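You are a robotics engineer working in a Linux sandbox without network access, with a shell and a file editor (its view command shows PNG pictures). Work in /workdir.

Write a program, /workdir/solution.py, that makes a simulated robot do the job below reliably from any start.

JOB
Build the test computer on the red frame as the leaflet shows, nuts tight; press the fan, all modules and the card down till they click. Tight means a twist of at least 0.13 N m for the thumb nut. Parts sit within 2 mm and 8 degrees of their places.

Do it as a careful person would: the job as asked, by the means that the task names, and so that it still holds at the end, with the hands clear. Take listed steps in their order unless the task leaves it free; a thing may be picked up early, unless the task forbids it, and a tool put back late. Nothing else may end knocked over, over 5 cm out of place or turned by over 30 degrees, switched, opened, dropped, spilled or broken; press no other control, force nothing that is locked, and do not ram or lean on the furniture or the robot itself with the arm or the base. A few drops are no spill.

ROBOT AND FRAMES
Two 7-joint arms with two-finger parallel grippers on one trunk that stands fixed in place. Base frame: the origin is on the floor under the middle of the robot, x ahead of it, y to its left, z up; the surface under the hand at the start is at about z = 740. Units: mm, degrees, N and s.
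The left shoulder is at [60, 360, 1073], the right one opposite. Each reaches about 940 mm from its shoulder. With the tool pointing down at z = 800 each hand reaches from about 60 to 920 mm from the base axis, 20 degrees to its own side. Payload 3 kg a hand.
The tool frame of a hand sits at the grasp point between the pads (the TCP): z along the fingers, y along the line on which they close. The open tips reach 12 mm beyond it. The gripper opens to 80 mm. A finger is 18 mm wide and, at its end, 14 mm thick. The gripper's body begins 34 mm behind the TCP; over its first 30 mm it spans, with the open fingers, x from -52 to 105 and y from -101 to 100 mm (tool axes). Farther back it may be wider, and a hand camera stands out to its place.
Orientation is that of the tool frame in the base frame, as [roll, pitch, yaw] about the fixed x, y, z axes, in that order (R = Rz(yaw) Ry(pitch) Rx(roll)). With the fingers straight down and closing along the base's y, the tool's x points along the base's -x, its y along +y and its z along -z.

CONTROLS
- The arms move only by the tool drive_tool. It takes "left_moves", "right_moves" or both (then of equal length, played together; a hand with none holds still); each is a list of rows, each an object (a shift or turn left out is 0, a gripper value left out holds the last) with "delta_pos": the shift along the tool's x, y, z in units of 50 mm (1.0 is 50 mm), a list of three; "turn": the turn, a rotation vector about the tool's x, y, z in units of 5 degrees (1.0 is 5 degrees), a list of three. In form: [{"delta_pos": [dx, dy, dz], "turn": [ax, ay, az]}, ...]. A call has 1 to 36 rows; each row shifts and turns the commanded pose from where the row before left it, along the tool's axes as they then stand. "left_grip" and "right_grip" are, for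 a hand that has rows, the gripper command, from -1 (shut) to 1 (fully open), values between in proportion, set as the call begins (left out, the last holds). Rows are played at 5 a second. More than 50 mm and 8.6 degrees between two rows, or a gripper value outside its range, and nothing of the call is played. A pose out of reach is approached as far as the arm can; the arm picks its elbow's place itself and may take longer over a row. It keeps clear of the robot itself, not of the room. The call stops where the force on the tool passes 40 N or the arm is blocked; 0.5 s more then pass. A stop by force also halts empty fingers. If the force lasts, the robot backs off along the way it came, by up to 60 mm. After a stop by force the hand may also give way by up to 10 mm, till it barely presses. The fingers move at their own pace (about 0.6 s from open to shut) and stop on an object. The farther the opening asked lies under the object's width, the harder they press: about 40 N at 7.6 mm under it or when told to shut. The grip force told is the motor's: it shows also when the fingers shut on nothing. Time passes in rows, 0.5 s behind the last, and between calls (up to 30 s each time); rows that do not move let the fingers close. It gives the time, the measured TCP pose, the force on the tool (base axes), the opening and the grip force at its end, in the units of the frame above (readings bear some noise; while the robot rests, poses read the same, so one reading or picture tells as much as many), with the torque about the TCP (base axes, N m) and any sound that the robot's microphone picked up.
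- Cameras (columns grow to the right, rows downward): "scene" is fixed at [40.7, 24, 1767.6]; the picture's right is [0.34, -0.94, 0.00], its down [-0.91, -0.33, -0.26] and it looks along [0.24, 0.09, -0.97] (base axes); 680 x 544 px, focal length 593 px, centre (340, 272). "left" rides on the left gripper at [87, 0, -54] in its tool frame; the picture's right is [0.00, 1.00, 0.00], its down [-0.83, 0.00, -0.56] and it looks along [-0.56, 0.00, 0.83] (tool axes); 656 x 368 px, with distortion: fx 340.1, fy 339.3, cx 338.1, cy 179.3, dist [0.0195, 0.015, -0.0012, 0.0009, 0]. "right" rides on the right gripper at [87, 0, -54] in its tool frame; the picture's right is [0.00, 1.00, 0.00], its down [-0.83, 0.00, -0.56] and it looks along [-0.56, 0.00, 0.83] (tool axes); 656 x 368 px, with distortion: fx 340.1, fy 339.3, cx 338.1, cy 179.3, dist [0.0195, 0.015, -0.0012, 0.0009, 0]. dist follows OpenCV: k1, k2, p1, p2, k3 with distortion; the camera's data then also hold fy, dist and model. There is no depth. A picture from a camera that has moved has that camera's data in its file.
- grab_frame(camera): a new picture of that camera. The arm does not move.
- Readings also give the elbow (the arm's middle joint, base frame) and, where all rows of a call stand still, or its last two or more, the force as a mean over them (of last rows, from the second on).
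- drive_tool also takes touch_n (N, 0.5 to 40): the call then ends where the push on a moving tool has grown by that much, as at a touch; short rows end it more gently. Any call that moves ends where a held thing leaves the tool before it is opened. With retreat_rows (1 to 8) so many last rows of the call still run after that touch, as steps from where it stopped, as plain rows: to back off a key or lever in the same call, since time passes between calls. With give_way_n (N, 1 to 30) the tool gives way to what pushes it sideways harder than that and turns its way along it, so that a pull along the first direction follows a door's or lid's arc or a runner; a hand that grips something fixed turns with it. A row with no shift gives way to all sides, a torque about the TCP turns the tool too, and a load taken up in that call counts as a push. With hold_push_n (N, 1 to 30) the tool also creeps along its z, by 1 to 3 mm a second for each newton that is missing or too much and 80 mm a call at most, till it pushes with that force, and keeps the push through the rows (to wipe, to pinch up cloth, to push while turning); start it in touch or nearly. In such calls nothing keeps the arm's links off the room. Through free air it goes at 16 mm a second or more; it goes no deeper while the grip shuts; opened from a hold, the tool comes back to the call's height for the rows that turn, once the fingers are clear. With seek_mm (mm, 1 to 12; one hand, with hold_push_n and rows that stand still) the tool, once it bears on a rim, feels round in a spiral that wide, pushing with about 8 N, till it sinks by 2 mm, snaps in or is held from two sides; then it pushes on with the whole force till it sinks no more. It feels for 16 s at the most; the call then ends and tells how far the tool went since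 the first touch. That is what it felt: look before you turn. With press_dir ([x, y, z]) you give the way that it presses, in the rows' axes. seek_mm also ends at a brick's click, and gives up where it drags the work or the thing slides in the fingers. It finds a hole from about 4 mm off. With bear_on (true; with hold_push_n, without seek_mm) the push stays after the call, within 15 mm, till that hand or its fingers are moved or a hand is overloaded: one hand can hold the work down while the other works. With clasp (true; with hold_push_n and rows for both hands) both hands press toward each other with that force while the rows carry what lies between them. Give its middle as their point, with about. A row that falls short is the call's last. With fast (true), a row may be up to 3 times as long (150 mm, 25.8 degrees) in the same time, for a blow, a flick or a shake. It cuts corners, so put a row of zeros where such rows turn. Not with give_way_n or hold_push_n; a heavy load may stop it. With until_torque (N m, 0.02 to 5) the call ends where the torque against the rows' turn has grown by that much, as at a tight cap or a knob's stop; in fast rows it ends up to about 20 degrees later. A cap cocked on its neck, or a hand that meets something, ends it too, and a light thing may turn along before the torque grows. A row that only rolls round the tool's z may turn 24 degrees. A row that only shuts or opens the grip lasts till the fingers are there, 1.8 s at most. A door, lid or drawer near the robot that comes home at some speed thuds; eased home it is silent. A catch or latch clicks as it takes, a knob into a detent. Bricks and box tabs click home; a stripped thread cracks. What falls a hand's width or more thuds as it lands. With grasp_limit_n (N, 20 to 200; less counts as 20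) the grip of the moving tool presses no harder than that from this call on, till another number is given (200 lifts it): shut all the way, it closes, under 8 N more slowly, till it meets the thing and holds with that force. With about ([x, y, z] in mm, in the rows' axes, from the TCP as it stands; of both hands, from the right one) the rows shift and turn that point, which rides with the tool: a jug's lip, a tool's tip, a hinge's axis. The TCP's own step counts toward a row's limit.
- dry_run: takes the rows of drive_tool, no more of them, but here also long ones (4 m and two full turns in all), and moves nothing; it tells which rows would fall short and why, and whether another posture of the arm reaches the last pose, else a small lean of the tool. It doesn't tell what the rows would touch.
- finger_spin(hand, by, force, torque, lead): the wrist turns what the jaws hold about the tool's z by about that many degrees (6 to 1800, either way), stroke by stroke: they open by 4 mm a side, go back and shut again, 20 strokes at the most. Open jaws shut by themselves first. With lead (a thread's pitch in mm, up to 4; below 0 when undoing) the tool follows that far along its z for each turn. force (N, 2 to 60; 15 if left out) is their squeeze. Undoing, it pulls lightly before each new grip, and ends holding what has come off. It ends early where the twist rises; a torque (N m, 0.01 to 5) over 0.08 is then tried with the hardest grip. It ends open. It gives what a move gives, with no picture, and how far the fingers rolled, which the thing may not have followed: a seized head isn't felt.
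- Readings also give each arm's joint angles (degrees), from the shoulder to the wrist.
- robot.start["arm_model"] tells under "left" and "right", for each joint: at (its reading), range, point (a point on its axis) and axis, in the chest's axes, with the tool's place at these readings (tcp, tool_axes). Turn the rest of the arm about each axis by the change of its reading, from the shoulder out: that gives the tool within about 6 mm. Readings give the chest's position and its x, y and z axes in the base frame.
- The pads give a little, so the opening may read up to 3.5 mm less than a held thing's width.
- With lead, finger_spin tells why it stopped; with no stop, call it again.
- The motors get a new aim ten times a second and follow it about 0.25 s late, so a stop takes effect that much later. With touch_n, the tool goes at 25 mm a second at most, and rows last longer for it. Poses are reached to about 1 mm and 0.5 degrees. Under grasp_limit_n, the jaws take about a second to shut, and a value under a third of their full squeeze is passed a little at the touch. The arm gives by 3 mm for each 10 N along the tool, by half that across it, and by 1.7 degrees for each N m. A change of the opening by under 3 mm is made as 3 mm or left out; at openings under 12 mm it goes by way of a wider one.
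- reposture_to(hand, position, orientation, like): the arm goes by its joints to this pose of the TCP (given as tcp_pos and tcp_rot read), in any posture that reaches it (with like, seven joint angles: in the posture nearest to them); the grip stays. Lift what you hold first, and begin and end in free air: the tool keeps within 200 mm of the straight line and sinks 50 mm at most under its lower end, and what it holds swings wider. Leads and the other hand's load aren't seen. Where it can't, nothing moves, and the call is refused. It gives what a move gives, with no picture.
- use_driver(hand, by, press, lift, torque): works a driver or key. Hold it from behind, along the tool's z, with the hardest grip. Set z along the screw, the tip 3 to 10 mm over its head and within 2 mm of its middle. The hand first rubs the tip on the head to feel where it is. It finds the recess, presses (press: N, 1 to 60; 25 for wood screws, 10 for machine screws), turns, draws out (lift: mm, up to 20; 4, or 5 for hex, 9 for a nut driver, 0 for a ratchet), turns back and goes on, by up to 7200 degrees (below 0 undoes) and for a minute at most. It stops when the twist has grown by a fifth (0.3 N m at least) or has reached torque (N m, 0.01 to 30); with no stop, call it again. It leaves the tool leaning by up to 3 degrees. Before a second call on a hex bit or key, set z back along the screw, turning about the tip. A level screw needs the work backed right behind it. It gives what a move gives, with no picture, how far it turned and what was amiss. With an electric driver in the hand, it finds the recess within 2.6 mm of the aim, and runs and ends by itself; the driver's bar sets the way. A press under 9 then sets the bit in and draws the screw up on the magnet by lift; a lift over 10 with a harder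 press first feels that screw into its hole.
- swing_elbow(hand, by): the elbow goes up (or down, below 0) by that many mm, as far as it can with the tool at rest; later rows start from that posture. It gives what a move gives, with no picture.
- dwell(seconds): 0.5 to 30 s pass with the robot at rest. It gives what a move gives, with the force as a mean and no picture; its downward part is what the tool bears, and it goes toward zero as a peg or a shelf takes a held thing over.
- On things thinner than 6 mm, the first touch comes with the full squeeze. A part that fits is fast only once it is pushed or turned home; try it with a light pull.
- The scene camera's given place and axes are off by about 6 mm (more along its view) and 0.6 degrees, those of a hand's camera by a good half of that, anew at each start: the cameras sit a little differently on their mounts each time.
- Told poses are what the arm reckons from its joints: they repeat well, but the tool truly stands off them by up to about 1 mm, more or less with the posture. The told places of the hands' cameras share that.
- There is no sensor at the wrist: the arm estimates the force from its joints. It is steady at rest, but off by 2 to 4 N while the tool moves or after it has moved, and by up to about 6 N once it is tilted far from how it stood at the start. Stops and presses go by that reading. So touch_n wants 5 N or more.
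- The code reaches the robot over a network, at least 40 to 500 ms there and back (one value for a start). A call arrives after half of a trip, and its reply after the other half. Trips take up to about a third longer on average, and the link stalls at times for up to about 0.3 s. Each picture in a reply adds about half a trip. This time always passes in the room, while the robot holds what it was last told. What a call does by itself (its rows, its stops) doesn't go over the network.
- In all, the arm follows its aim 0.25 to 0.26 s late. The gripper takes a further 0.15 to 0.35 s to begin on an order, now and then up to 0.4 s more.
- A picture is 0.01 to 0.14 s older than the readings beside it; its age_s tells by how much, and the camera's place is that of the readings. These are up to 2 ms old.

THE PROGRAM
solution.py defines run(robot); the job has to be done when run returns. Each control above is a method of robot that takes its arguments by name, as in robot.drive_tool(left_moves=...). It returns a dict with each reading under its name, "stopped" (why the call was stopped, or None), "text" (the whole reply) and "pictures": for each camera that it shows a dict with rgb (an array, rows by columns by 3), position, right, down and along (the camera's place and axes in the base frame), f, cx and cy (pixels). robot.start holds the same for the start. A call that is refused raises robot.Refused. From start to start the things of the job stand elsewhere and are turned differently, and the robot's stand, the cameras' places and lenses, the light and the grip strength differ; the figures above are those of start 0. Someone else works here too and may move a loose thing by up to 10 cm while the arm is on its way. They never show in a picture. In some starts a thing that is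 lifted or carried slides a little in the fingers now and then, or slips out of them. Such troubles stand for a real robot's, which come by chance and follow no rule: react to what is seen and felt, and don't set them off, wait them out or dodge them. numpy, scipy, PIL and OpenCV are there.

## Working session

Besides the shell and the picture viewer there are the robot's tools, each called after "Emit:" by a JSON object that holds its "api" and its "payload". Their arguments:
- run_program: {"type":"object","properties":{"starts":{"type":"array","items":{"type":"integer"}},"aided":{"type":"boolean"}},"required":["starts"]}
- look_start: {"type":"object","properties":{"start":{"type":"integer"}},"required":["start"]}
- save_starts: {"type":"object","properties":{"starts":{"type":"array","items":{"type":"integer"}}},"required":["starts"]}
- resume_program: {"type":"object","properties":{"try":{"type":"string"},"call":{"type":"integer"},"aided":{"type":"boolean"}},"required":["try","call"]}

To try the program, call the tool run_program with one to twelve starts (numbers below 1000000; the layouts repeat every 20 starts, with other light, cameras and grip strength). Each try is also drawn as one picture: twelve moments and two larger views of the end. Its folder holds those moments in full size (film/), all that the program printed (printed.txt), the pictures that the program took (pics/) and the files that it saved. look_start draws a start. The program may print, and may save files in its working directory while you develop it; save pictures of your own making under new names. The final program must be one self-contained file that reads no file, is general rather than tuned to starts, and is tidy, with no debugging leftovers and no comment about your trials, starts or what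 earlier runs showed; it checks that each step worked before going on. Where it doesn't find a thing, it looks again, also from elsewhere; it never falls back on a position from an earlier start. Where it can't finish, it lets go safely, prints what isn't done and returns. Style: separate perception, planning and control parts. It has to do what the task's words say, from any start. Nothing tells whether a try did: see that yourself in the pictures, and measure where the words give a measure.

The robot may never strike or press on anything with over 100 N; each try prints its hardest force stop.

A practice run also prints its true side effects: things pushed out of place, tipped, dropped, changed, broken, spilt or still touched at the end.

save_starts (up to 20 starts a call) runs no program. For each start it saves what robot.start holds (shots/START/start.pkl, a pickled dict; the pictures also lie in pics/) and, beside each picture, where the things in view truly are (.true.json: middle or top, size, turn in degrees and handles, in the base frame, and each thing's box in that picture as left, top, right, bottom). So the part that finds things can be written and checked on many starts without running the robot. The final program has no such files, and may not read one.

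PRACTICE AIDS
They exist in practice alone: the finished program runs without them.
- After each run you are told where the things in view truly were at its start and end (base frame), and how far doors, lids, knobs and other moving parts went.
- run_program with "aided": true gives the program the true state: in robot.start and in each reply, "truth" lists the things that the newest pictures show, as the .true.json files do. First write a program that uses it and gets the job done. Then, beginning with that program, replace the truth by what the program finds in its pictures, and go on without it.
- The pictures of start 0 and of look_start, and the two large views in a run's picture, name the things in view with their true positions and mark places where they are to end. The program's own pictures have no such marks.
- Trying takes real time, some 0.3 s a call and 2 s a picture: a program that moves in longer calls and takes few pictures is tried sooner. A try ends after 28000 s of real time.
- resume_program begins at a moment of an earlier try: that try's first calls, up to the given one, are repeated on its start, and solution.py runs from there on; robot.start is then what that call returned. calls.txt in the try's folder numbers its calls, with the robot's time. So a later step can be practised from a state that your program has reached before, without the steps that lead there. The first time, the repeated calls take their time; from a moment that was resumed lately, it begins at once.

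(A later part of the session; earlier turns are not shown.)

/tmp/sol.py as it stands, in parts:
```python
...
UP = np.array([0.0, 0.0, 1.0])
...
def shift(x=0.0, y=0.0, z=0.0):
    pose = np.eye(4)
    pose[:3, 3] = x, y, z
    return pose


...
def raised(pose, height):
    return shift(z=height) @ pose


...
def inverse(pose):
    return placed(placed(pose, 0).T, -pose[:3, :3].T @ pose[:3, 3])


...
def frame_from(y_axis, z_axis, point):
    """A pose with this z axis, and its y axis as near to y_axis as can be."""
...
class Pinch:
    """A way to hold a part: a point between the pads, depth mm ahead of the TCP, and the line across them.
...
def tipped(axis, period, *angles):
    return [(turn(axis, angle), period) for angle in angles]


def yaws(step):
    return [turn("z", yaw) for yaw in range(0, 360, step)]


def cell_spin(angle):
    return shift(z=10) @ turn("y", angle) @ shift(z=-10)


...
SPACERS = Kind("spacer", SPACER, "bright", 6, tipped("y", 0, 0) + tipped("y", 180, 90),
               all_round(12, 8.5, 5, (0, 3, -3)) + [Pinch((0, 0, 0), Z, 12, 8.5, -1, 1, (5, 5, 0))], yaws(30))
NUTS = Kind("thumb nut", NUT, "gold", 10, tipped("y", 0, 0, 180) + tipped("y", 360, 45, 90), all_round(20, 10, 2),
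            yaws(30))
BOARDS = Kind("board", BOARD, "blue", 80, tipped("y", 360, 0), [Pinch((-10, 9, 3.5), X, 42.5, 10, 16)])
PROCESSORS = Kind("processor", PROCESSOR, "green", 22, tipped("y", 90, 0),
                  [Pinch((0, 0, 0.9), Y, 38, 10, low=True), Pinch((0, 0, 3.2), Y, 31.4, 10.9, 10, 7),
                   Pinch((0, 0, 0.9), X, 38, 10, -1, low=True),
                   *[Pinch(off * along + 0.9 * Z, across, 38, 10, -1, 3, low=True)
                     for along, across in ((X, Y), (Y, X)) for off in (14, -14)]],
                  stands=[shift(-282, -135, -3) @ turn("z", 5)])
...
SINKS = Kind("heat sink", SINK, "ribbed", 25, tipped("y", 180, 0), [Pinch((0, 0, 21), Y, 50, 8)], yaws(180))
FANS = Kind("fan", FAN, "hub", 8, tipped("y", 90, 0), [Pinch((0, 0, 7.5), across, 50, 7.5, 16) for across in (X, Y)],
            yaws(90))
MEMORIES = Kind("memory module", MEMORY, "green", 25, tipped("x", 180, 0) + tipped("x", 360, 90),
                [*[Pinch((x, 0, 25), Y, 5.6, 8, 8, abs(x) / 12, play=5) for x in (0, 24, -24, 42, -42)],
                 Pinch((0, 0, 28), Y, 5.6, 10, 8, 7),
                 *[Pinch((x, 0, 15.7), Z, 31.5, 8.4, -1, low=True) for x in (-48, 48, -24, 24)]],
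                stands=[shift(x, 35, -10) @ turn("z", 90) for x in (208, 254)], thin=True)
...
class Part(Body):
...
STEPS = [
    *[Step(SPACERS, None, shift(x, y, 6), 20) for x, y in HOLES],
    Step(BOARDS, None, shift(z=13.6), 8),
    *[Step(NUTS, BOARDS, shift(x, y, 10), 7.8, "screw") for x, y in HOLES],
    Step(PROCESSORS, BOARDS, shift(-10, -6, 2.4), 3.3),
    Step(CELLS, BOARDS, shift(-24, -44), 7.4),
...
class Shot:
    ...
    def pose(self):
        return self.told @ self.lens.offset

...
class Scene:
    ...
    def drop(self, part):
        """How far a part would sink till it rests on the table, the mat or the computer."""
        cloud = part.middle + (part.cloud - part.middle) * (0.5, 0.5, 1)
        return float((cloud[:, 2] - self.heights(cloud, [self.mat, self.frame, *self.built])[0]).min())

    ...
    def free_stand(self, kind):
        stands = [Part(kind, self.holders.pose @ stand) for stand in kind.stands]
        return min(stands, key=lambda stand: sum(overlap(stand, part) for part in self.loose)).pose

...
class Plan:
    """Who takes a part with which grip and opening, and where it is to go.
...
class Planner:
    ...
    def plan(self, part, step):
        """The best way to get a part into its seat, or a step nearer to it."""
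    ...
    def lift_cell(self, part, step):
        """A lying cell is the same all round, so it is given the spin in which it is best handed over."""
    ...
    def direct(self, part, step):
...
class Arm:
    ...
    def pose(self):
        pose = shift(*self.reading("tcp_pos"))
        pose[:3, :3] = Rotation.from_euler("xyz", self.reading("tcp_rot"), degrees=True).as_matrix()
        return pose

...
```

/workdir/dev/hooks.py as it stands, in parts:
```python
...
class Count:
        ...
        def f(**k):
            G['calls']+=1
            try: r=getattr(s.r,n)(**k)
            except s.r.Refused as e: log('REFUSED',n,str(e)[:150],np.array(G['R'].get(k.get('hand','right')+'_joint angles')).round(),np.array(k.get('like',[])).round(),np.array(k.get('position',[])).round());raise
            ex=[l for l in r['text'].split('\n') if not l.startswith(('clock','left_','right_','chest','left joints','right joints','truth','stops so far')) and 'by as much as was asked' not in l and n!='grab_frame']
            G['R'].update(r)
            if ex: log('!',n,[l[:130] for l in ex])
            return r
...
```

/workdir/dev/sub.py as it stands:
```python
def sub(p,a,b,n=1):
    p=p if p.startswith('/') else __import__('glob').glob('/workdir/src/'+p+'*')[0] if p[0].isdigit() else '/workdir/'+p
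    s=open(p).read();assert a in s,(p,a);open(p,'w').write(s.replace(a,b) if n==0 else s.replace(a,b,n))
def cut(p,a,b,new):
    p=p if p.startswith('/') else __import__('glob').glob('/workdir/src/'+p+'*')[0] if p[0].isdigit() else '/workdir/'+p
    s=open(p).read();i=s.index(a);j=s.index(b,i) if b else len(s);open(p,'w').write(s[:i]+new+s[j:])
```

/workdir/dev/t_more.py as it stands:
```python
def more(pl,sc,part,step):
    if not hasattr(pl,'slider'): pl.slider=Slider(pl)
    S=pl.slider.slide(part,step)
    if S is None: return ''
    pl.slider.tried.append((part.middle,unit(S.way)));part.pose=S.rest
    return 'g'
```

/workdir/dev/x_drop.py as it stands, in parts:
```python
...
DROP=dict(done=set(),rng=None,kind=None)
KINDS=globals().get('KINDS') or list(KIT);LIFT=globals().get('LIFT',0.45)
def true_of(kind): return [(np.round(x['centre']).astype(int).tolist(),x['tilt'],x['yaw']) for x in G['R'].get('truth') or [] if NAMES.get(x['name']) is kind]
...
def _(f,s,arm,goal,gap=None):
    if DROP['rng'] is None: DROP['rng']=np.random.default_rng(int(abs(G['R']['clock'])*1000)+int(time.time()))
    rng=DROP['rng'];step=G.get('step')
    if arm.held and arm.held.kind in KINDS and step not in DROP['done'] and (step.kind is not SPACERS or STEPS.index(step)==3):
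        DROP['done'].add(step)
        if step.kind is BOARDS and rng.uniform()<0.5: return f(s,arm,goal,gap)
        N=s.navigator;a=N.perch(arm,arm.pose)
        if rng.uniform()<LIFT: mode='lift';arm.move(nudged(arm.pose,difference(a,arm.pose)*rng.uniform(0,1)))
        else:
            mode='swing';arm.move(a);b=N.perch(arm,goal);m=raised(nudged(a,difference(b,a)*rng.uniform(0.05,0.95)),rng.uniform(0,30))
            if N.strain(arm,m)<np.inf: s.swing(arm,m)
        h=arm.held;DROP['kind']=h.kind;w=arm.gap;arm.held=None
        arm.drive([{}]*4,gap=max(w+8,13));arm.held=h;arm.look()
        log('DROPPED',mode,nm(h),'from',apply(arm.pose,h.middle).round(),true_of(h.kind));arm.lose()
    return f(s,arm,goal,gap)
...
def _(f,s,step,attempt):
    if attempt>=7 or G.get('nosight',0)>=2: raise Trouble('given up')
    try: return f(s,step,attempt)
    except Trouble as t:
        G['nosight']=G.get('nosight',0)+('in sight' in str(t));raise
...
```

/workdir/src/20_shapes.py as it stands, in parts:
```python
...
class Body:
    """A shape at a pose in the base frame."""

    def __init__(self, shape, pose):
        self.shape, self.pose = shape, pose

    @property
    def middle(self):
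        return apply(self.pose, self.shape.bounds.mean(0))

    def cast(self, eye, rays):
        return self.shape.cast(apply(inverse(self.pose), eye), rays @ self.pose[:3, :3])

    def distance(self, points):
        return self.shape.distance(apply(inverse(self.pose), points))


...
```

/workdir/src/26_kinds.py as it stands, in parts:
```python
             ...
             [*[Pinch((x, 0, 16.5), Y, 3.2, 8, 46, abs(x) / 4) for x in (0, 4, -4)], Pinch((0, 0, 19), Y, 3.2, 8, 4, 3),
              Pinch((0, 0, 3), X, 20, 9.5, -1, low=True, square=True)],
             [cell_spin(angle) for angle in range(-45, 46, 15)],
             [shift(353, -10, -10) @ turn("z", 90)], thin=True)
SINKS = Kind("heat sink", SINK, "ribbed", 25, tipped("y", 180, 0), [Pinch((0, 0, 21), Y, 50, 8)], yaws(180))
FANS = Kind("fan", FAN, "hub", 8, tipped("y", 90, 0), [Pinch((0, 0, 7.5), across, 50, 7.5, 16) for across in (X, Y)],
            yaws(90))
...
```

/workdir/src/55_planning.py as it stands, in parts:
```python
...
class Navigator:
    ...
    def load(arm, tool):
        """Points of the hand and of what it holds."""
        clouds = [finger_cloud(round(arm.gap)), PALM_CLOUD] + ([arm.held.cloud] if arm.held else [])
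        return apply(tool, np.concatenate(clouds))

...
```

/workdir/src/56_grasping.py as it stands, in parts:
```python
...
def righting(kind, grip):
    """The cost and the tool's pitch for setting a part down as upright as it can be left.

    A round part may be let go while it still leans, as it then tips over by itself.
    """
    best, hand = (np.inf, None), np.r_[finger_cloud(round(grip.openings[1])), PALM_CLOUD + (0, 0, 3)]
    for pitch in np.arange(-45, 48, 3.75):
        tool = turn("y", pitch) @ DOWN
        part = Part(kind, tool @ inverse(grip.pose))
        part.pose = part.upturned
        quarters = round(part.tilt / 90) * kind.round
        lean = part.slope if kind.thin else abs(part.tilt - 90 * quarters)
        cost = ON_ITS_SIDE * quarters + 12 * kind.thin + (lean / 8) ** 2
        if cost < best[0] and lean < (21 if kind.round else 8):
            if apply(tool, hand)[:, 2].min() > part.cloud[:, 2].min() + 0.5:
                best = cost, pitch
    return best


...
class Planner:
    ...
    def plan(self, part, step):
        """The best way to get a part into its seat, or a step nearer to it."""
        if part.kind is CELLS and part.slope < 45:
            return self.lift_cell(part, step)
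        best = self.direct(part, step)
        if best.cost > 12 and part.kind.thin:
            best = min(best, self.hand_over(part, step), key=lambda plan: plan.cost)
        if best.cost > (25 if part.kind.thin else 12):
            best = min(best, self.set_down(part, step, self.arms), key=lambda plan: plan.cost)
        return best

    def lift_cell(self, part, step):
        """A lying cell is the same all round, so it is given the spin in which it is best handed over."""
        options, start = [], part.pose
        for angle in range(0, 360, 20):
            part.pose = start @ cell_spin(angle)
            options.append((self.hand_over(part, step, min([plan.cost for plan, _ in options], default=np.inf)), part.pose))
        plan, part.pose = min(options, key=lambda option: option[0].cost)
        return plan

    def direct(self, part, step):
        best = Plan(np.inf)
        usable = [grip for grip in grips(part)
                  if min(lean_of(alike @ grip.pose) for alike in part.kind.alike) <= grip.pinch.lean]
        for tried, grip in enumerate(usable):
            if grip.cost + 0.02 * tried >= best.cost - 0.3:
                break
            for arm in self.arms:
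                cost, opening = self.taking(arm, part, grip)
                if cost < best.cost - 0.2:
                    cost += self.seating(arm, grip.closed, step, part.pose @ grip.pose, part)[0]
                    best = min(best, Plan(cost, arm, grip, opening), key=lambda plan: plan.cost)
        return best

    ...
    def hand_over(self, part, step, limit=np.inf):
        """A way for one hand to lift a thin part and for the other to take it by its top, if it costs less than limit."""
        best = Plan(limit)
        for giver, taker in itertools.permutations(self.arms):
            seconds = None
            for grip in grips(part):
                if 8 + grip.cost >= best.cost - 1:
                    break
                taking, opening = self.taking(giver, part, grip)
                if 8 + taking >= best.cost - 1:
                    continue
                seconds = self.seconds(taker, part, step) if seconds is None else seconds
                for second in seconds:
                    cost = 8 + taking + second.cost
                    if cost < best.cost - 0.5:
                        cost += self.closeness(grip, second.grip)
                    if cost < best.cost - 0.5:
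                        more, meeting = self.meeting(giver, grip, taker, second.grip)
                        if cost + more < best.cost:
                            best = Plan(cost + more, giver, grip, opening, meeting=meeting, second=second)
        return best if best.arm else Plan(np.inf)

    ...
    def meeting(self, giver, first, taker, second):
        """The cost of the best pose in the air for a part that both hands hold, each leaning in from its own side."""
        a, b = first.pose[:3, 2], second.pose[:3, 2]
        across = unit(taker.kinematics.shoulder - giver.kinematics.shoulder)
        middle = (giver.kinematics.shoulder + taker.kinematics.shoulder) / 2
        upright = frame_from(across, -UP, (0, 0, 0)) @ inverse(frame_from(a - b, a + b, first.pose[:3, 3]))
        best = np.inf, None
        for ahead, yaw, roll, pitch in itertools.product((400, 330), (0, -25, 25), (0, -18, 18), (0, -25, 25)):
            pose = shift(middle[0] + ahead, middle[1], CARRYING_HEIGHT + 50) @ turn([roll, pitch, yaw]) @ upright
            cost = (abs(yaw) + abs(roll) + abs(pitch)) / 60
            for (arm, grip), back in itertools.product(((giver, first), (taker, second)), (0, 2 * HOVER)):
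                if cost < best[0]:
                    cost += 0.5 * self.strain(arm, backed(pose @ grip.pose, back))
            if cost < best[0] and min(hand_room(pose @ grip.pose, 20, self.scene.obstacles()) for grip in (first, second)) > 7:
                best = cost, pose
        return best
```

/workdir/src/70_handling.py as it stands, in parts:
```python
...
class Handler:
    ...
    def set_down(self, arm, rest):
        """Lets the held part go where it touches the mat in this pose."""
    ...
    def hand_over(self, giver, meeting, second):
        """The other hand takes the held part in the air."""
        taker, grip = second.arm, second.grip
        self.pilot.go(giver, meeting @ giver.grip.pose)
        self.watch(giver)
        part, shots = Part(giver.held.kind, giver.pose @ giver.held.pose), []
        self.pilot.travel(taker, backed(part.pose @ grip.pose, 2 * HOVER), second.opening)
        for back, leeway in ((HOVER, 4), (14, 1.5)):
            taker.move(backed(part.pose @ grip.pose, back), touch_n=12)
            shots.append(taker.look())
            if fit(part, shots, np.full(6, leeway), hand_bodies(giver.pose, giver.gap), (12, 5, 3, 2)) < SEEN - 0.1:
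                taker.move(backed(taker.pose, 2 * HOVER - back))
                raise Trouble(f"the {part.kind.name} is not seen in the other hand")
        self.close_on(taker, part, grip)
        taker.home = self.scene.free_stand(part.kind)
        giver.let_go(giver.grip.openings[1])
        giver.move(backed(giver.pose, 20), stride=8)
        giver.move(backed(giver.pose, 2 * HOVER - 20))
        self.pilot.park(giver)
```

```bash
cd /workdir; cat > dev/e.py <<'E'
from sub import *
sub('26','''              Pinch((0, 0, 3), X, 20, 9.5, -1, low=True, square=True)],''','''              Pinch((0, 0, 3), X, 20, 9.5, -1, low=True, square=True), Pinch((0, 0, 10), X, 20, 10.5, -1, 2, low=True)],''')
sub('26','''tipped("y", 180, 0), [Pinch((0, 0, 21), Y, 50, 8)], yaws(180))''','''tipped("y", 180, 0),
             [Pinch((0, 0, 21), Y, 50, 8), Pinch((0, 0, 5), Y, 50, 9, -1, 1), Pinch((0, 0, 16), X, 50, 8, -1, 2)], yaws(180))''')
sub('56','''    A round part may be let go while it still leans, as it then tips over by itself.''','''    A stout part may be let go while it still leans, as it then tips over by itself.''')
sub('56','''lean < (21 if kind.round else 8):''','''lean < (8 if kind.thin or kind is BOARDS else 21):''')
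sub('56','''            best = min(best, self.set_down(part, step, self.arms), key=lambda plan: plan.cost)
        return best
''','''            best = min(best, self.set_down(part, step, self.arms), key=lambda plan: plan.cost)
        if best.arm is None and part.kind in (PROCESSORS, SINKS, FANS) and part.tilt > 45:
            return self.hand_over(part, step)
        return best
''')
cut('56','    def lift_cell(','    def direct(','''    def lift_cell(self, part, step):
        """A lying cell is the same all round, so it is given the spin in which it is best handed over, or else moved."""
        options, start = [(Plan(np.inf), part.pose)], part.pose
        for angle in range(0, 360, 20):
            part.pose = start @ cell_spin(angle)
            options.append((self.hand_over(part, step, min(plan.cost for plan, _ in options)), part.pose))
        for angle in range(0, 180, 15) if all(plan.arm is None for plan, _ in options) else ():
            part.pose = start @ cell_spin(angle)
            options.append((self.set_down(part, step, self.arms), part.pose))
        plan, part.pose = min(options, key=lambda option: option[0].cost)
        return plan

''')
sub('56','''"""A way for one hand to lift a thin part and''','''"""A way for one hand to lift a part and''')
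sub('56','''        upright = frame_from(across, -UP, (0, 0, 0)) @ inverse(frame_from(a - b, a + b, first.pose[:3, 3]))
''','''        down = a + b if a @ b > -0.97 else -first.pose[:3, 0]
        upright = frame_from(across, -UP, (0, 0, 0)) @ inverse(frame_from(a - b, down, first.pose[:3, 3]))
''')
sub('70','''        taker.home = self.scene.free_stand(part.kind)
''','''        taker.home = self.scene.free_stand(part.kind) if part.kind.stands else self.scene.upright_at(part.kind, giver.home)
''')
sub('35','''    @property
    def landmark(self):''','''    def upright_at(self, kind, pose):
        """The pose of a part that stands upright where it lay in another."""
        part = Part(kind, shift(*Part(kind, pose).middle - kind.shape.bounds.mean(0)))
        return raised(part.pose, -self.drop(part))

    @property
    def landmark(self):''')
E
dev/py dev/e.py; cat > /tmp/t.py <<'E'
from t_fall import *
import t_fall
from multiprocessing import Pool
del sol.Slider
L=list(enumerate(pickle.load(open('/tmp/falls.pkl','rb'))));res=pickle.load(open('/tmp/fallres.pkl','rb'))
L=[l for l in L if res[l[0]][2][-1]=='X' and l[1][1]<13]
for r in Pool(2).imap(job,L): print(r[0],STEPS[r[1]].kind.name,r[2],'%ds'%r[3],r[4].round(),'t%d'%r[5],flush=True)
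E
timeout 560 dev/py /tmp/t.py
```

```text
145 processor H 27s [-35. -23.  20.] t166
153 processor H 18s [-39. -27.  21.] t165
157 processor X 14s [-40.   3.  10.] t26
161 processor H 22s [-39. -25.  20.] t167
169 processor H 25s [-37. -23.  21.] t167
172 processor X 5s [-38. -11.  27.] t147
177 processor X 11s [-35. -27.  16.] t158
185 processor X 13s [-38. -21.  18.] t173
188 processor X 5s [-41.  -9.  26.] t147
202 clock cell X 70s [  0. -47.   2.] t89
203 clock cell X 71s [  9. -45.  12.] t90
211 clock cell X 62s [ 13. -45.   2.] t90
214 clock cell X 29s [272. -11.  -9.] t90
215 clock cell X 31s [291. -33.  -9.] t89
222 clock cell X 33s [272. -10.  -9.] t90
223 clock cell X 22s [295. -29.  -9.] t89
226 clock cell X 35s [ -2. -45.   7.] t103
227 clock cell X 63s [ 12. -44.   2.] t89
244 heat sink H 8s [ -86. -171.    5.] t163
253 heat sink sD 0s [-120.  -87.   15.] t89
260 heat sink H 9s [ -34. -170.    5.] t164
269 heat sink sD 0s [-131.  -78.   15.] t90
277 heat sink H 6s [ -17. -126.    5.] t179
284 heat sink H 7s [ -74. -164.    5.] t179
285 heat sink H 7s [-152.  -27.    9.] t169
305 fan X 3s [288. -64.  15.] t89
313 fan sD 0s [283. -74.  15.] t90
335 fan H 14s [134. -66.  18.] t154
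```

```bash
cd /workdir; python3 - <<'E'
s=open('dev/x_drop.py').read()
s=s.replace("LIFT=globals().get('LIFT',0.45)","LIFT=globals().get('LIFT',0.2)")
s=s.replace(" and (step.kind is not SPACERS or STEPS.index(step)==3):",":")
s=s.replace("        if step.kind is BOARDS and rng.uniform()<0.5: return f(s,arm,goal,gap)\n","        if rng.uniform()>{SPACERS:0.05,NUTS:0.08,BOARDS:0.15,MEMORIES:0.6}.get(step.kind,0.5): return f(s,arm,goal,gap)\n")
s=s.replace("attempt>=7","attempt>=9")
open('dev/x_drop.py','w').write(s)
E
dev/mk DUMP=0 SCREW=0 EXTRA=dev/x_drop.py
```

```text
(no output)
```

Emit:
{"api": "run_program", "payload": {"starts": [500,501,503,504,506,508,509,511,513,515,517,519], "aided": true}}

```text
start 500: the program ran to its end; ended at 1944 s after 973 calls; force stops 1, the hardest at 40 N; side effects: none; picture: runs/061_start500/film.png
truly, at the start (base frame, mm): nylon spacer middle [277.0, 190.0, 754.0], turned -158.0 degrees; nylon spacer middle [220.0, 426.0, 746.0], turned -26.0 degrees; nylon spacer middle [230.0, 196.0, 746.0], turned 102.0 degrees; nylon spacer middle [331.0, 3.0, 754.0], turned 88.0 degrees; blue main board middle [443.0, 469.0, 772.0], turned 82.0 degrees; processor middle [291.0, 460.0, 757.0], turned -85.0 degrees; alloy heat sink middle [281.0, 353.0, 763.0], turned -19.0 degrees; test drive middle [466.0, -132.0, 783.0], turned -90.0 degrees; clock cell middle [416.0, -175.0, 758.0], turned 0.0 degrees; thumb nut middle [243.0, 474.0, 755.0], turned 38.0 degrees; thumb nut middle [242.0, -154.0, 755.0], turned 40.0 degrees; thumb nut middle [305.0, 79.0, 755.0], turned 171.0 degrees; thumb nut middle [225.0, -4.0, 747.0], turned -32.0 degrees; cooler fan middle [351.0, -208.0, 754.0], turned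 4.0 degrees; green memory module middle [461.0, -30.0, 764.0], turned 0.0 degrees; green memory module middle [461.0, -76.0, 764.0], turned 0.0 degrees
truly, at the end (base frame, mm): test drive middle [427.0, 46.0, 793.0], turned -90.0 degrees; clock cell middle [393.0, 13.0, 750.0], turned 38.0 degrees; network card middle [354.0, 190.0, 799.0], turned -90.0 degrees; yellow duster middle [435.0, -414.0, 762.0], its own corners [[488.0, -358.0, 741.0], [533.0, -444.0, 743.0], [403.0, -382.0, 792.0], [383.0, -339.0, 741.0]], 20% lying open; scrap tray middle [626.0, 685.0, 752.0], turned -90.0 degrees; tube cap middle [611.0, -478.0, 747.0], turned -90.0 degrees; bottle cap middle [611.0, -405.0, 755.0], turned -90.0 degrees

start 501: the program ran to its end; ended at 3237 s after 1501 calls; force stops 0; side effects: rig card on the floor; picture: runs/061_start501/film.png
truly, at the start (base frame, mm): nylon spacer middle [394.0, 246.0, 754.0], turned -163.0 degrees; nylon spacer middle [372.0, 93.0, 746.0], turned -54.0 degrees; nylon spacer middle [449.0, -282.0, 754.0], turned 64.0 degrees; nylon spacer middle [459.0, 179.0, 754.0], turned -111.0 degrees; blue main board middle [661.0, 294.0, 768.0], turned 105.0 degrees; processor middle [441.0, 260.0, 757.0], turned -85.0 degrees; alloy heat sink middle [375.0, 175.0, 762.0], turned 49.0 degrees; test drive middle [616.0, -332.0, 783.0], turned -90.0 degrees; clock cell middle [566.0, -375.0, 758.0], turned 0.0 degrees; thumb nut middle [711.0, 6.0, 747.0], turned -82.0 degrees; thumb nut middle [414.0, -390.0, 755.0], turned 141.0 degrees; thumb nut middle [410.0, -348.0, 755.0], turned 36.0 degrees; thumb nut middle [370.0, -7.0, 749.0], turned 85.0 degrees; cooler fan middle [471.0, -366.0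, 755.0], turned -86.0 degrees; green memory module middle [611.0, -230.0, 764.0], turned 0.0 degrees; green memory module middle [611.0, -276.0, 764.0], turned 0.0 degrees
truly, at the end (base frame, mm): nylon spacer middle [498.0, -101.0, 764.0], turned -158.0 degrees; nylon spacer middle [654.0, -100.0, 764.0], turned 67.0 degrees; blue main board middle [575.0, -23.0, 785.0], turned -90.0 degrees; alloy heat sink middle [569.0, -13.0, 794.0], turned 91.0 degrees; test drive middle [456.0, 156.0, 783.0], turned 90.0 degrees; clock cell middle [531.0, 2.0, 782.0], turned -90.0 degrees; thumb nut middle [498.0, -100.0, 783.0], turned 113.0 degrees; thumb nut middle [731.0, -190.0, 749.0], turned -43.0 degrees; thumb nut middle [654.0, 56.0, 783.0], turned 19.0 degrees; thumb nut middle [498.0, 56.0, 783.0], turned -128.0 degrees; cooler fan middle [569.0, -13.0, 810.0], turned -89.0 degrees; green memory module middle [619.0, -22.0, 789.0], turned -90.0 degrees; green memory module middle [639.0, -23.0, 788.0], turned -90.0 degrees; power module middle [533.0, -75.0, 793.0], turned -90.0 degrees; yellow duster middle [585.0, -614.0, 762.0], its own corners [[638.0, -559.0, 741.0], [683.0, -644.0, 743.0], [553.0, -582.0, 792.0], [533.0, -539.0, 741.0]], 20% lying open

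start 503: the program ran to its end; ended at 3142 s after 1704 calls; force stops 2, the hardest at 40 N; side effects: none; picture: runs/061_start503/film.png
truly, at the start (base frame, mm): nylon spacer middle [220.0, 68.0, 746.0], turned 138.0 degrees; nylon spacer middle [221.0, 123.0, 746.0], turned 34.0 degrees; nylon spacer middle [306.0, -51.0, 754.0], turned -63.0 degrees; nylon spacer middle [300.0, 284.0, 754.0], turned -137.0 degrees; blue main board middle [410.0, 450.0, 766.0], turned 31.0 degrees; processor middle [291.0, 410.0, 757.0], turned -85.0 degrees; alloy heat sink middle [231.0, 320.0, 763.0], turned -177.0 degrees; test drive middle [466.0, -182.0, 783.0], turned -90.0 degrees; clock cell middle [416.0, -225.0, 758.0], turned 0.0 degrees; thumb nut middle [335.0, 280.0, 755.0], turned 51.0 degrees; thumb nut middle [221.0, -253.0, 747.0], turned 47.0 degrees; thumb nut middle [293.0, 215.0, 755.0], turned 44.0 degrees; thumb nut middle [426.0, -262.0, 747.0], turned 70.0 degrees; cooler fan middle [342.0, -230.0, 755.0], turned -105.0 degrees; green memory module middle [461.0, -80.0, 764.0], turned 0.0 degrees; green memory module middle [461.0, -126.0, 764.0], turned 0.0 degrees
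truly, at the end (base frame, mm): nylon spacer middle [345.0, 48.0, 764.0], turned -141.0 degrees; blue main board middle [423.0, 126.0, 785.0], turned -90.0 degrees; alloy heat sink middle [417.0, 136.0, 794.0], turned 90.0 degrees; test drive middle [424.0, -3.0, 793.0], turned -90.0 degrees; clock cell middle [498.0, -9.0, 760.0], turned 108.0 degrees; thumb nut middle [501.0, 205.0, 783.0], turned 37.0 degrees; thumb nut middle [346.0, 48.0, 783.0], turned 172.0 degrees; thumb nut middle [502.0, 49.0, 783.0], turned -7.0 degrees; thumb nut middle [345.0, 204.0, 783.0], turned 74.0 degrees; cooler fan middle [417.0, 136.0, 810.0], turned 90.0 degrees; green memory module middle [467.0, 126.0, 789.0], turned -90.0 degrees; green memory module middle [487.0, 126.0, 790.0], turned -90.0 degrees; power module middle [381.0, 74.0, 793.0], turned -90.0 degrees; network card middle [351.0, 141.0, 799.0], turned -90.0 degrees; yellow duster middle [435.0, -464.0, 762.0], its own corners [[488.0, -408.0, 741.0], [533.0, -494.0, 743.0], [403.0, -432.0, 792.0], [383.0, -389.0, 741.0]], 20% lying open; tube cap middle [611.0, -528.0, 747.0], turned -90.0 degrees

start 504: the program ran to its end; ended at 5180 s after 2491 calls; force stops 8, the hardest at 43 N; side effects: rig card on the floor; picture: runs/061_start504/film.png
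truly, at the start (base frame, mm): nylon spacer middle [447.0, 410.0, 754.0], turned 28.0 degrees; nylon spacer middle [459.0, 128.0, 754.0], turned -168.0 degrees; nylon spacer middle [430.0, 157.0, 754.0], turned -119.0 degrees; nylon spacer middle [693.0, 283.0, 754.0], turned -137.0 degrees; blue main board middle [696.0, 480.0, 765.0], turned 89.0 degrees; processor middle [441.0, 460.0, 757.0], turned -85.0 degrees; alloy heat sink middle [375.0, 374.0, 762.0], turned -23.0 degrees; test drive middle [616.0, -132.0, 783.0], turned -90.0 degrees; clock cell middle [566.0, -175.0, 758.0], turned 0.0 degrees; thumb nut middle [583.0, 382.0, 757.0], turned 26.0 degrees; thumb nut middle [448.0, 37.0, 755.0], turned 167.0 degrees; thumb nut middle [708.0, 55.0, 747.0], turned -75.0 degrees; thumb nut middle [373.0, 90.0, 747.0], turned 67.0 degrees; cooler fan middle [512.0, -214.0, 753.0], turned 14.0 degrees; green memory module middle [611.0, -30.0, 764.0], turned 0.0 degrees; green memory module middle [611.0, -76.0, 764.0], turned 0.0 degrees
truly, at the end (base frame, mm): nylon spacer middle [497.0, 101.0, 764.0], turned 22.0 degrees; nylon spacer middle [498.0, 257.0, 764.0], turned -117.0 degrees; blue main board middle [575.0, 179.0, 785.0], turned -90.0 degrees; alloy heat sink middle [569.0, 189.0, 794.0], turned -90.0 degrees; test drive middle [615.0, -132.0, 783.0], turned 90.0 degrees; clock cell middle [555.0, 84.0, 760.0], turned 124.0 degrees; thumb nut middle [497.0, 102.0, 783.0], turned 98.0 degrees; thumb nut middle [653.0, 101.0, 783.0], turned -172.0 degrees; thumb nut middle [654.0, 257.0, 783.0], turned -58.0 degrees; thumb nut middle [498.0, 258.0, 783.0], turned 70.0 degrees; cooler fan middle [569.0, 188.0, 810.0], turned 180.0 degrees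; green memory module middle [619.0, 179.0, 789.0], turned -90.0 degrees; green memory module middle [639.0, 179.0, 790.0], turned -90.0 degrees; power module middle [533.0, 127.0, 793.0], turned 90.0 degrees; network card middle [831.0, -747.0, 5.0], turned -90.0 degrees; yellow duster middle [585.0, -414.0, 762.0], its own corners [[638.0, -358.0, 741.0], [683.0, -444.0, 743.0], [553.0, -382.0, 792.0], [533.0, -339.0, 741.0]], 20% lying open

start 506: the program ran to its end; ended at 3142 s after 1587 calls; force stops 6, the hardest at 43 N; side effects: none; picture: runs/061_start506/film.png
truly, at the start (base frame, mm): nylon spacer middle [422.0, 153.0, 754.0], turned 46.0 degrees; nylon spacer middle [450.0, 384.0, 746.0], turned -5.0 degrees; nylon spacer middle [322.0, 217.0, 746.0], turned -70.0 degrees; nylon spacer middle [401.0, -111.0, 754.0], turned 40.0 degrees; blue main board middle [549.0, 252.0, 770.0], turned -90.0 degrees; processor middle [391.0, 310.0, 757.0], turned -85.0 degrees; alloy heat sink middle [355.0, 85.0, 763.0], turned 25.0 degrees; test drive middle [566.0, -282.0, 783.0], turned -90.0 degrees; clock cell middle [516.0, -325.0, 758.0], turned 0.0 degrees; thumb nut middle [322.0, -294.0, 749.0], turned -103.0 degrees; thumb nut middle [323.0, -48.0, 747.0], turned -51.0 degrees; thumb nut middle [381.0, 168.0, 755.0], turned 143.0 degrees; thumb nut middle [352.0, -135.0, 755.0], turned -147.0 degrees; cooler fan middle [637.0, -345.0, 757.0], turned -5.0 degrees; green memory module middle [561.0, -180.0, 764.0], turned 0.0 degrees; green memory module middle [561.0, -226.0, 764.0], turned 0.0 degrees
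truly, at the end (base frame, mm): nylon spacer middle [605.0, 109.0, 764.0], turned 40.0 degrees; nylon spacer middle [449.0, 110.0, 764.0], turned -20.0 degrees; nylon spacer middle [448.0, -46.0, 764.0], turned -86.0 degrees; blue main board middle [527.0, 32.0, 785.0], turned -90.0 degrees; alloy heat sink middle [520.0, 43.0, 794.0], turned 90.0 degrees; test drive middle [526.0, -99.0, 793.0], turned -90.0 degrees; clock cell middle [723.0, -151.0, 742.0], turned 174.0 degrees; thumb nut middle [448.0, -46.0, 783.0], turned -67.0 degrees; thumb nut middle [449.0, 110.0, 783.0], turned -65.0 degrees; thumb nut middle [605.0, 109.0, 783.0], turned 168.0 degrees; thumb nut middle [604.0, -47.0, 783.0], turned 173.0 degrees; cooler fan middle [520.0, 43.0, 810.0], turned 90.0 degrees; green memory module middle [571.0, 32.0, 789.0], turned -90.0 degrees; green memory module middle [591.0, 32.0, 788.0], turned -91.0 degrees; power module middle [484.0, -19.0, 794.0], turned 90.0 degrees; network card middle [455.0, 48.0, 799.0], turned -91.0 degrees

start 508: the program ran to its end; ended at 2044 s after 944 calls; force stops 2, the hardest at 40 N; side effects: none; picture: runs/061_start508/film.png
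truly, at the start (base frame, mm): nylon spacer middle [280.0, 4.0, 746.0], turned -22.0 degrees; nylon spacer middle [361.0, -29.0, 754.0], turned 167.0 degrees; nylon spacer middle [395.0, 209.0, 754.0], turned -156.0 degrees; nylon spacer middle [287.0, 247.0, 754.0], turned 68.0 degrees; blue main board middle [513.0, 275.0, 770.0], turned 176.0 degrees; processor middle [341.0, 310.0, 757.0], turned -85.0 degrees; alloy heat sink middle [346.0, 222.0, 763.0], turned -93.0 degrees; test drive middle [516.0, -282.0, 783.0], turned -90.0 degrees; clock cell middle [466.0, -325.0, 758.0], turned 0.0 degrees; thumb nut middle [354.0, 21.0, 755.0], turned -157.0 degrees; thumb nut middle [273.0, 67.0, 749.0], turned 94.0 degrees; thumb nut middle [289.0, -348.0, 755.0], turned -16.0 degrees; thumb nut middle [465.0, -371.0, 749.0], turned 7.0 degrees; cooler fan middle [371.0, -316.0, 755.0], turned -86.0 degrees; green memory module middle [511.0, -180.0, 764.0], turned 0.0 degrees; green memory module middle [511.0, -226.0, 764.0], turned 0.0 degrees
truly, at the end (base frame, mm): nylon spacer middle [396.0, -50.0, 764.0], turned 162.0 degrees; nylon spacer middle [552.0, -50.0, 764.0], turned 62.0 degrees; blue main board middle [474.0, 29.0, 785.0], turned -90.0 degrees; alloy heat sink middle [467.0, 38.0, 794.0], turned -90.0 degrees; test drive middle [474.0, -102.0, 793.0], turned -90.0 degrees; clock cell middle [430.0, 53.0, 782.0], turned -90.0 degrees; thumb nut middle [553.0, 106.0, 783.0], turned -130.0 degrees; thumb nut middle [396.0, -50.0, 783.0], turned -81.0 degrees; thumb nut middle [552.0, -50.0, 783.0], turned -24.0 degrees; thumb nut middle [397.0, 106.0, 783.0], turned -22.0 degrees; cooler fan middle [467.0, 38.0, 810.0], turned -90.0 degrees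; green memory module middle [444.0, -144.0, 751.0], turned -1.0 degrees; green memory module middle [518.0, 28.0, 789.0], turned -90.0 degrees; power module middle [432.0, -23.0, 793.0], turned 89.0 degrees; network card middle [402.0, 44.0, 799.0], turned -90.0 degrees; yellow duster middle [485.0, -564.0, 761.0], its own corners [[539.0, -507.0, 741.0], [583.0, -594.0, 743.0], [454.0, -532.0, 790.0], [433.0, -489.0, 741.0]], 20% lying open

start 509: the program ran to its end; ended at 1943 s after 1012 calls; force stops 0; side effects: none; picture: runs/061_start509/film.png
truly, at the start (base frame, mm): nylon spacer middle [488.0, 124.0, 754.0], turned 25.0 degrees; nylon spacer middle [503.0, 179.0, 754.0], turned -178.0 degrees; nylon spacer middle [421.0, -20.0, 746.0], turned 38.0 degrees; nylon spacer middle [428.0, 66.0, 746.0], turned 126.0 degrees; blue main board middle [705.0, 448.0, 765.0], turned 94.0 degrees; processor middle [491.0, 410.0, 757.0], turned -85.0 degrees; alloy heat sink middle [565.0, 411.0, 763.0], turned -104.0 degrees; test drive middle [666.0, -182.0, 783.0], turned -90.0 degrees; clock cell middle [616.0, -225.0, 758.0], turned 0.0 degrees; thumb nut middle [421.0, 174.0, 749.0], turned -134.0 degrees; thumb nut middle [535.0, 255.0, 755.0], turned -24.0 degrees; thumb nut middle [493.0, 252.0, 755.0], turned 62.0 degrees; thumb nut middle [505.0, -241.0, 755.0], turned -83.0 degrees; cooler fan middle [429.0, -250.0, 754.0], turned -13.0 degrees; green memory module middle [661.0, -80.0, 764.0], turned 0.0 degrees; green memory module middle [661.0, -126.0, 764.0], turned 0.0 degrees
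truly, at the end (base frame, mm): nylon spacer middle [547.0, 205.0, 764.0], turned 26.0 degrees; nylon spacer middle [548.0, 49.0, 764.0], turned -23.0 degrees; blue main board middle [625.0, 127.0, 785.0], turned -90.0 degrees; alloy heat sink middle [619.0, 138.0, 794.0], turned -90.0 degrees; test drive middle [626.0, -3.0, 793.0], turned -90.0 degrees; thumb nut middle [548.0, 49.0, 783.0], turned -157.0 degrees; thumb nut middle [548.0, 205.0, 783.0], turned -69.0 degrees; cooler fan middle [619.0, 138.0, 810.0], turned 0.0 degrees; green memory module middle [689.0, 127.0, 790.0], turned -90.0 degrees; green memory module middle [669.0, 127.0, 789.0], turned -90.0 degrees; power module middle [583.0, 75.0, 793.0], turned -90.0 degrees; network card middle [553.0, 142.0, 799.0], turned -90.0 degrees; yellow duster middle [635.0, -465.0, 762.0], its own corners [[688.0, -409.0, 741.0], [733.0, -494.0, 743.0], [603.0, -432.0, 792.0], [583.0, -389.0, 741.0]], 20% lying open

start 511: the program ran to its end; ended at 2427 s after 1015 calls; force stops 1, the hardest at 40 N; side effects: none; picture: runs/061_start511/film.png
truly, at the start (base frame, mm): nylon spacer middle [354.0, 184.0, 754.0], turned -78.0 degrees; nylon spacer middle [448.0, 304.0, 754.0], turned 39.0 degrees; nylon spacer middle [482.0, 303.0, 754.0], turned -16.0 degrees; nylon spacer middle [287.0, -23.0, 754.0], turned 52.0 degrees; blue main board middle [494.0, 444.0, 770.0], turned -178.0 degrees; processor middle [341.0, 460.0, 757.0], turned -85.0 degrees; alloy heat sink middle [295.0, 103.0, 763.0], turned -140.0 degrees; test drive middle [516.0, -132.0, 783.0], turned -90.0 degrees; clock cell middle [466.0, -175.0, 758.0], turned 0.0 degrees; thumb nut middle [268.0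, -210.0, 749.0], turned -57.0 degrees; thumb nut middle [409.0, -115.0, 755.0], turned -177.0 degrees; thumb nut middle [296.0, 16.0, 755.0], turned -173.0 degrees; thumb nut middle [402.0, -2.0, 755.0], turned 159.0 degrees; cooler fan middle [352.0, -214.0, 753.0], turned -71.0 degrees; green memory module middle [511.0, -30.0, 764.0], turned 0.0 degrees; green memory module middle [511.0, -76.0, 764.0], turned 0.0 degrees
truly, at the end (base frame, mm): nylon spacer middle [394.0, 255.0, 764.0], turned 23.0 degrees; nylon spacer middle [550.0, 257.0, 764.0], turned -22.0 degrees; blue main board middle [473.0, 178.0, 785.0], turned -89.0 degrees; alloy heat sink middle [468.0, 193.0, 800.0], turned -94.0 degrees; test drive middle [476.0, 48.0, 793.0], turned -89.0 degrees; clock cell middle [428.0, 202.0, 782.0], turned -89.0 degrees; thumb nut middle [397.0, 99.0, 783.0], turned 24.0 degrees; thumb nut middle [553.0, 101.0, 783.0], turned 172.0 degrees; thumb nut middle [395.0, 255.0, 783.0], turned 159.0 degrees; thumb nut middle [551.0, 257.0, 783.0], turned 173.0 degrees; cooler fan middle [352.0, -214.0, 753.0], turned -71.0 degrees; green memory module middle [517.0, 179.0, 789.0], turned -89.0 degrees; green memory module middle [537.0, 179.0, 789.0], turned -89.0 degrees; power module middle [432.0, 126.0, 793.0], turned -89.0 degrees; network card middle [401.0, 192.0, 799.0], turned -89.0 degrees; yellow duster middle [485.0, -414.0, 762.0], its own corners [[538.0, -358.0, 741.0], [583.0, -444.0, 743.0], [453.0, -382.0, 792.0], [433.0, -339.0, 741.0]], 20% lying open

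start 513: the program ran to its end; ended at 2764 s after 1142 calls; force stops 3, the hardest at 40 N; side effects: none; picture: runs/061_start513/film.png
truly, at the start (base frame, mm): nylon spacer middle [299.0, -31.0, 754.0], turned -9.0 degrees; nylon spacer middle [544.0, 193.0, 754.0], turned -14.0 degrees; nylon spacer middle [361.0, 21.0, 754.0], turned 123.0 degrees; nylon spacer middle [394.0, 96.0, 754.0], turned -96.0 degrees; blue main board middle [453.0, 340.0, 763.0], turned 84.0 degrees; processor middle [341.0, 260.0, 757.0], turned -85.0 degrees; alloy heat sink middle [306.0, 191.0, 763.0], turned 14.0 degrees; test drive middle [516.0, -332.0, 783.0], turned -90.0 degrees; clock cell middle [466.0, -375.0, 758.0], turned 0.0 degrees; thumb nut middle [291.0, 253.0, 755.0], turned 53.0 degrees; thumb nut middle [293.0, -92.0, 755.0], turned -136.0 degrees; thumb nut middle [339.0, 93.0, 755.0], turned 129.0 degrees; cooler fan middle [404.0, -387.0, 755.0], turned -86.0 degrees; green memory module middle [511.0, -230.0, 764.0], turned 0.0 degrees; green memory module middle [511.0, -276.0, 764.0], turned 0.0 degrees; power module middle [323.0, -288.0, 768.0], turned -90.0 degrees
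truly, at the end (base frame, mm): nylon spacer middle [397.0, -101.0, 764.0], turned -20.0 degrees; nylon spacer middle [397.0, 55.0, 764.0], turned -104.0 degrees; blue main board middle [474.0, -23.0, 785.0], turned -90.0 degrees; alloy heat sink middle [468.0, -14.0, 794.0], turned 90.0 degrees; test drive middle [475.0, -153.0, 793.0], turned -90.0 degrees; clock cell middle [430.0, 1.0, 782.0], turned -90.0 degrees; thumb nut middle [382.0, 109.0, 757.0], turned 105.0 degrees; thumb nut middle [553.0, -101.0, 783.0], turned 174.0 degrees; thumb nut middle [397.0, -101.0, 783.0], turned 68.0 degrees; thumb nut middle [553.0, 55.0, 783.0], turned 172.0 degrees; cooler fan middle [468.0, -14.0, 810.0], turned -90.0 degrees; green memory module middle [518.0, -23.0, 789.0], turned -90.0 degrees; power module middle [433.0, -76.0, 793.0], turned -90.0 degrees; network card middle [402.0, -8.0, 800.0], turned -90.0 degrees; yellow duster middle [485.0, -614.0, 762.0], its own corners [[538.0, -558.0, 741.0], [583.0, -644.0, 743.0], [453.0, -582.0, 792.0], [433.0, -539.0, 741.0]], 20% lying open; lens brush middle [661.0, -535.0, 783.0], turned -90.0 degrees

start 515: the program ran to its end; ended at 1863 s after 927 calls; force stops 2, the hardest at 40 N; side effects: none; picture: runs/061_start515/film.png
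truly, at the start (base frame, mm): nylon spacer middle [251.0, 31.0, 754.0], turned -163.0 degrees; nylon spacer middle [573.0, 131.0, 746.0], turned 30.0 degrees; nylon spacer middle [311.0, 101.0, 754.0], turned -114.0 degrees; nylon spacer middle [242.0, 392.0, 754.0], turned 137.0 degrees; blue main board middle [501.0, 437.0, 769.0], turned -170.0 degrees; processor middle [291.0, 410.0, 757.0], turned -85.0 degrees; alloy heat sink middle [281.0, 305.0, 763.0], turned -102.0 degrees; test drive middle [466.0, -182.0, 783.0], turned -90.0 degrees; clock cell middle [416.0, -225.0, 758.0], turned 0.0 degrees; thumb nut middle [217.0, -171.0, 747.0], turned 105.0 degrees; thumb nut middle [392.0, -156.0, 755.0], turned -88.0 degrees; thumb nut middle [222.0, -240.0, 747.0], turned -111.0 degrees; thumb nut middle [245.0, -70.0, 755.0], turned 146.0 degrees; cooler fan middle [333.0, -214.0, 755.0], turned 61.0 degrees; green memory module middle [461.0, -80.0, 764.0], turned 0.0 degrees; green memory module middle [461.0, -126.0, 764.0], turned 0.0 degrees
truly, at the end (base frame, mm): nylon spacer middle [349.0, 205.0, 764.0], turned -162.0 degrees; nylon spacer middle [505.0, 205.0, 764.0], turned 22.0 degrees; nylon spacer middle [348.0, 50.0, 764.0], turned 40.0 degrees; blue main board middle [426.0, 127.0, 785.0], turned -90.0 degrees; alloy heat sink middle [420.0, 137.0, 794.0], turned -90.0 degrees; test drive middle [426.0, -2.0, 793.0], turned -90.0 degrees; clock cell middle [382.0, 152.0, 782.0], turned -90.0 degrees; thumb nut middle [348.0, 50.0, 783.0], turned 118.0 degrees; thumb nut middle [349.0, 206.0, 783.0], turned -112.0 degrees; thumb nut middle [505.0, 205.0, 783.0], turned 160.0 degrees; cooler fan middle [420.0, 137.0, 810.0], turned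 90.0 degrees; green memory module middle [470.0, 127.0, 789.0], turned -90.0 degrees; green memory module middle [490.0, 127.0, 789.0], turned -90.0 degrees; power module middle [384.0, 75.0, 793.0], turned -90.0 degrees; network card middle [354.0, 142.0, 799.0], turned -90.0 degrees; yellow duster middle [435.0, -464.0, 762.0], its own corners [[488.0, -408.0, 741.0], [533.0, -494.0, 743.0], [403.0, -432.0, 792.0], [383.0, -389.0, 741.0]], 20% lying open

start 517: the program ran to its end; ended at 3005 s after 1401 calls; force stops 3, the hardest at 40 N; side effects: none; picture: runs/061_start517/film.png
truly, at the start (base frame, mm): nylon spacer middle [355.0, 412.0, 746.0], turned 43.0 degrees; nylon spacer middle [336.0, 230.0, 754.0], turned 112.0 degrees; nylon spacer middle [327.0, -215.0, 754.0], turned 41.0 degrees; nylon spacer middle [542.0, 11.0, 754.0], turned 146.0 degrees; blue main board middle [449.0, 302.0, 770.0], turned -90.0 degrees; processor middle [291.0, 360.0, 757.0], turned -85.0 degrees; alloy heat sink middle [264.0, 260.0, 763.0], turned -81.0 degrees; test drive middle [466.0, -232.0, 783.0], turned -90.0 degrees; clock cell middle [416.0, -275.0, 758.0], turned 0.0 degrees; thumb nut middle [223.0, -9.0, 747.0], turned -118.0 degrees; thumb nut middle [320.0, -126.0, 755.0], turned -23.0 degrees; thumb nut middle [560.0, -156.0, 747.0], turned 178.0 degrees; thumb nut middle [263.0, 84.0, 755.0], turned -151.0 degrees; cooler fan middle [275.0, -316.0, 753.0], turned 144.0 degrees; green memory module middle [461.0, -130.0, 764.0], turned 0.0 degrees; green memory module middle [461.0, -176.0, 764.0], turned 0.0 degrees
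truly, at the end (base frame, mm): nylon spacer middle [503.0, 155.0, 764.0], turned 157.0 degrees; blue main board middle [425.0, 77.0, 785.0], turned -90.0 degrees; alloy heat sink middle [418.0, 90.0, 794.0], turned 0.0 degrees; test drive middle [426.0, -53.0, 793.0], turned 90.0 degrees; clock cell middle [274.0, 47.0, 750.0], turned 179.0 degrees; thumb nut middle [504.0, -1.0, 783.0], turned -36.0 degrees; thumb nut middle [349.0, 13.0, 781.0], turned -8.0 degrees; cooler fan middle [419.0, 90.0, 811.0], turned 180.0 degrees; green memory module middle [469.0, 76.0, 789.0], turned -90.0 degrees; green memory module middle [489.0, 76.0, 790.0], turned -90.0 degrees; power module middle [383.0, 24.0, 793.0], turned -90.0 degrees; network card middle [353.0, 92.0, 800.0], turned -90.0 degrees; yellow duster middle [435.0, -514.0, 762.0], its own corners [[488.0, -458.0, 741.0], [533.0, -544.0, 743.0], [403.0, -482.0, 792.0], [383.0, -439.0, 741.0]], 20% lying open; tube cap middle [611.0, -578.0, 747.0], turned -90.0 degrees; bottle cap middle [611.0, -505.0, 755.0], turned -90.0 degrees; scrap tray middle [626.0, 585.0, 752.0], turned -90.0 degrees

start 519: the program ran to its end; ended at 2532 s after 1137 calls; force stops 1, the hardest at 40 N; side effects: none; picture: runs/061_start519/film.png
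truly, at the start (base frame, mm): nylon spacer middle [337.0, -48.0, 754.0], turned -41.0 degrees; nylon spacer middle [397.0, 311.0, 746.0], turned -15.0 degrees; nylon spacer middle [275.0, -21.0, 746.0], turned -126.0 degrees; nylon spacer middle [409.0, -224.0, 754.0], turned 170.0 degrees; blue main board middle [499.0, 202.0, 770.0], turned -90.0 degrees; processor middle [341.0, 260.0, 757.0], turned -85.0 degrees; alloy heat sink middle [317.0, 183.0, 763.0], turned 148.0 degrees; test drive middle [516.0, -332.0, 783.0], turned -90.0 degrees; clock cell middle [466.0, -375.0, 758.0], turned 0.0 degrees; thumb nut middle [271.0, 53.0, 747.0], turned -8.0 degrees; thumb nut middle [321.0, 82.0, 755.0], turned -123.0 degrees; thumb nut middle [317.0, -10.0, 755.0], turned 86.0 degrees; thumb nut middle [353.0, -13.0, 755.0], turned -6.0 degrees; cooler fan middle [375.0, -408.0, 754.0], turned 174.0 degrees; green memory module middle [511.0, -230.0, 764.0], turned 0.0 degrees; green memory module middle [511.0, -276.0, 764.0], turned 0.0 degrees
truly, at the end (base frame, mm): nylon spacer middle [550.0, 55.0, 764.0], turned -39.0 degrees; nylon spacer middle [395.0, 54.0, 764.0], turned -18.0 degrees; blue main board middle [473.0, -23.0, 785.0], turned -89.0 degrees; alloy heat sink middle [468.0, -13.0, 794.0], turned -178.0 degrees; test drive middle [475.0, -153.0, 793.0], turned -89.0 degrees; clock cell middle [547.0, -549.0, 750.0], turned 112.0 degrees; thumb nut middle [397.0, -103.0, 783.0], turned -21.0 degrees; thumb nut middle [395.0, 53.0, 783.0], turned -124.0 degrees; thumb nut middle [553.0, -100.0, 783.0], turned -8.0 degrees; thumb nut middle [551.0, 56.0, 783.0], turned 55.0 degrees; cooler fan middle [468.0, -13.0, 811.0], turned -179.0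 degrees; green memory module middle [517.0, -23.0, 789.0], turned -89.0 degrees; green memory module middle [537.0, -23.0, 790.0], turned -89.0 degrees; power module middle [432.0, -76.0, 793.0], turned -89.0 degrees; network card middle [401.0, -9.0, 799.0], turned -89.0 degrees; yellow duster middle [485.0, -615.0, 762.0], its own corners [[539.0, -571.0, 741.0], [583.0, -644.0, 743.0], [453.0, -582.0, 792.0], [433.0, -539.0, 741.0]], 20% lying open
```

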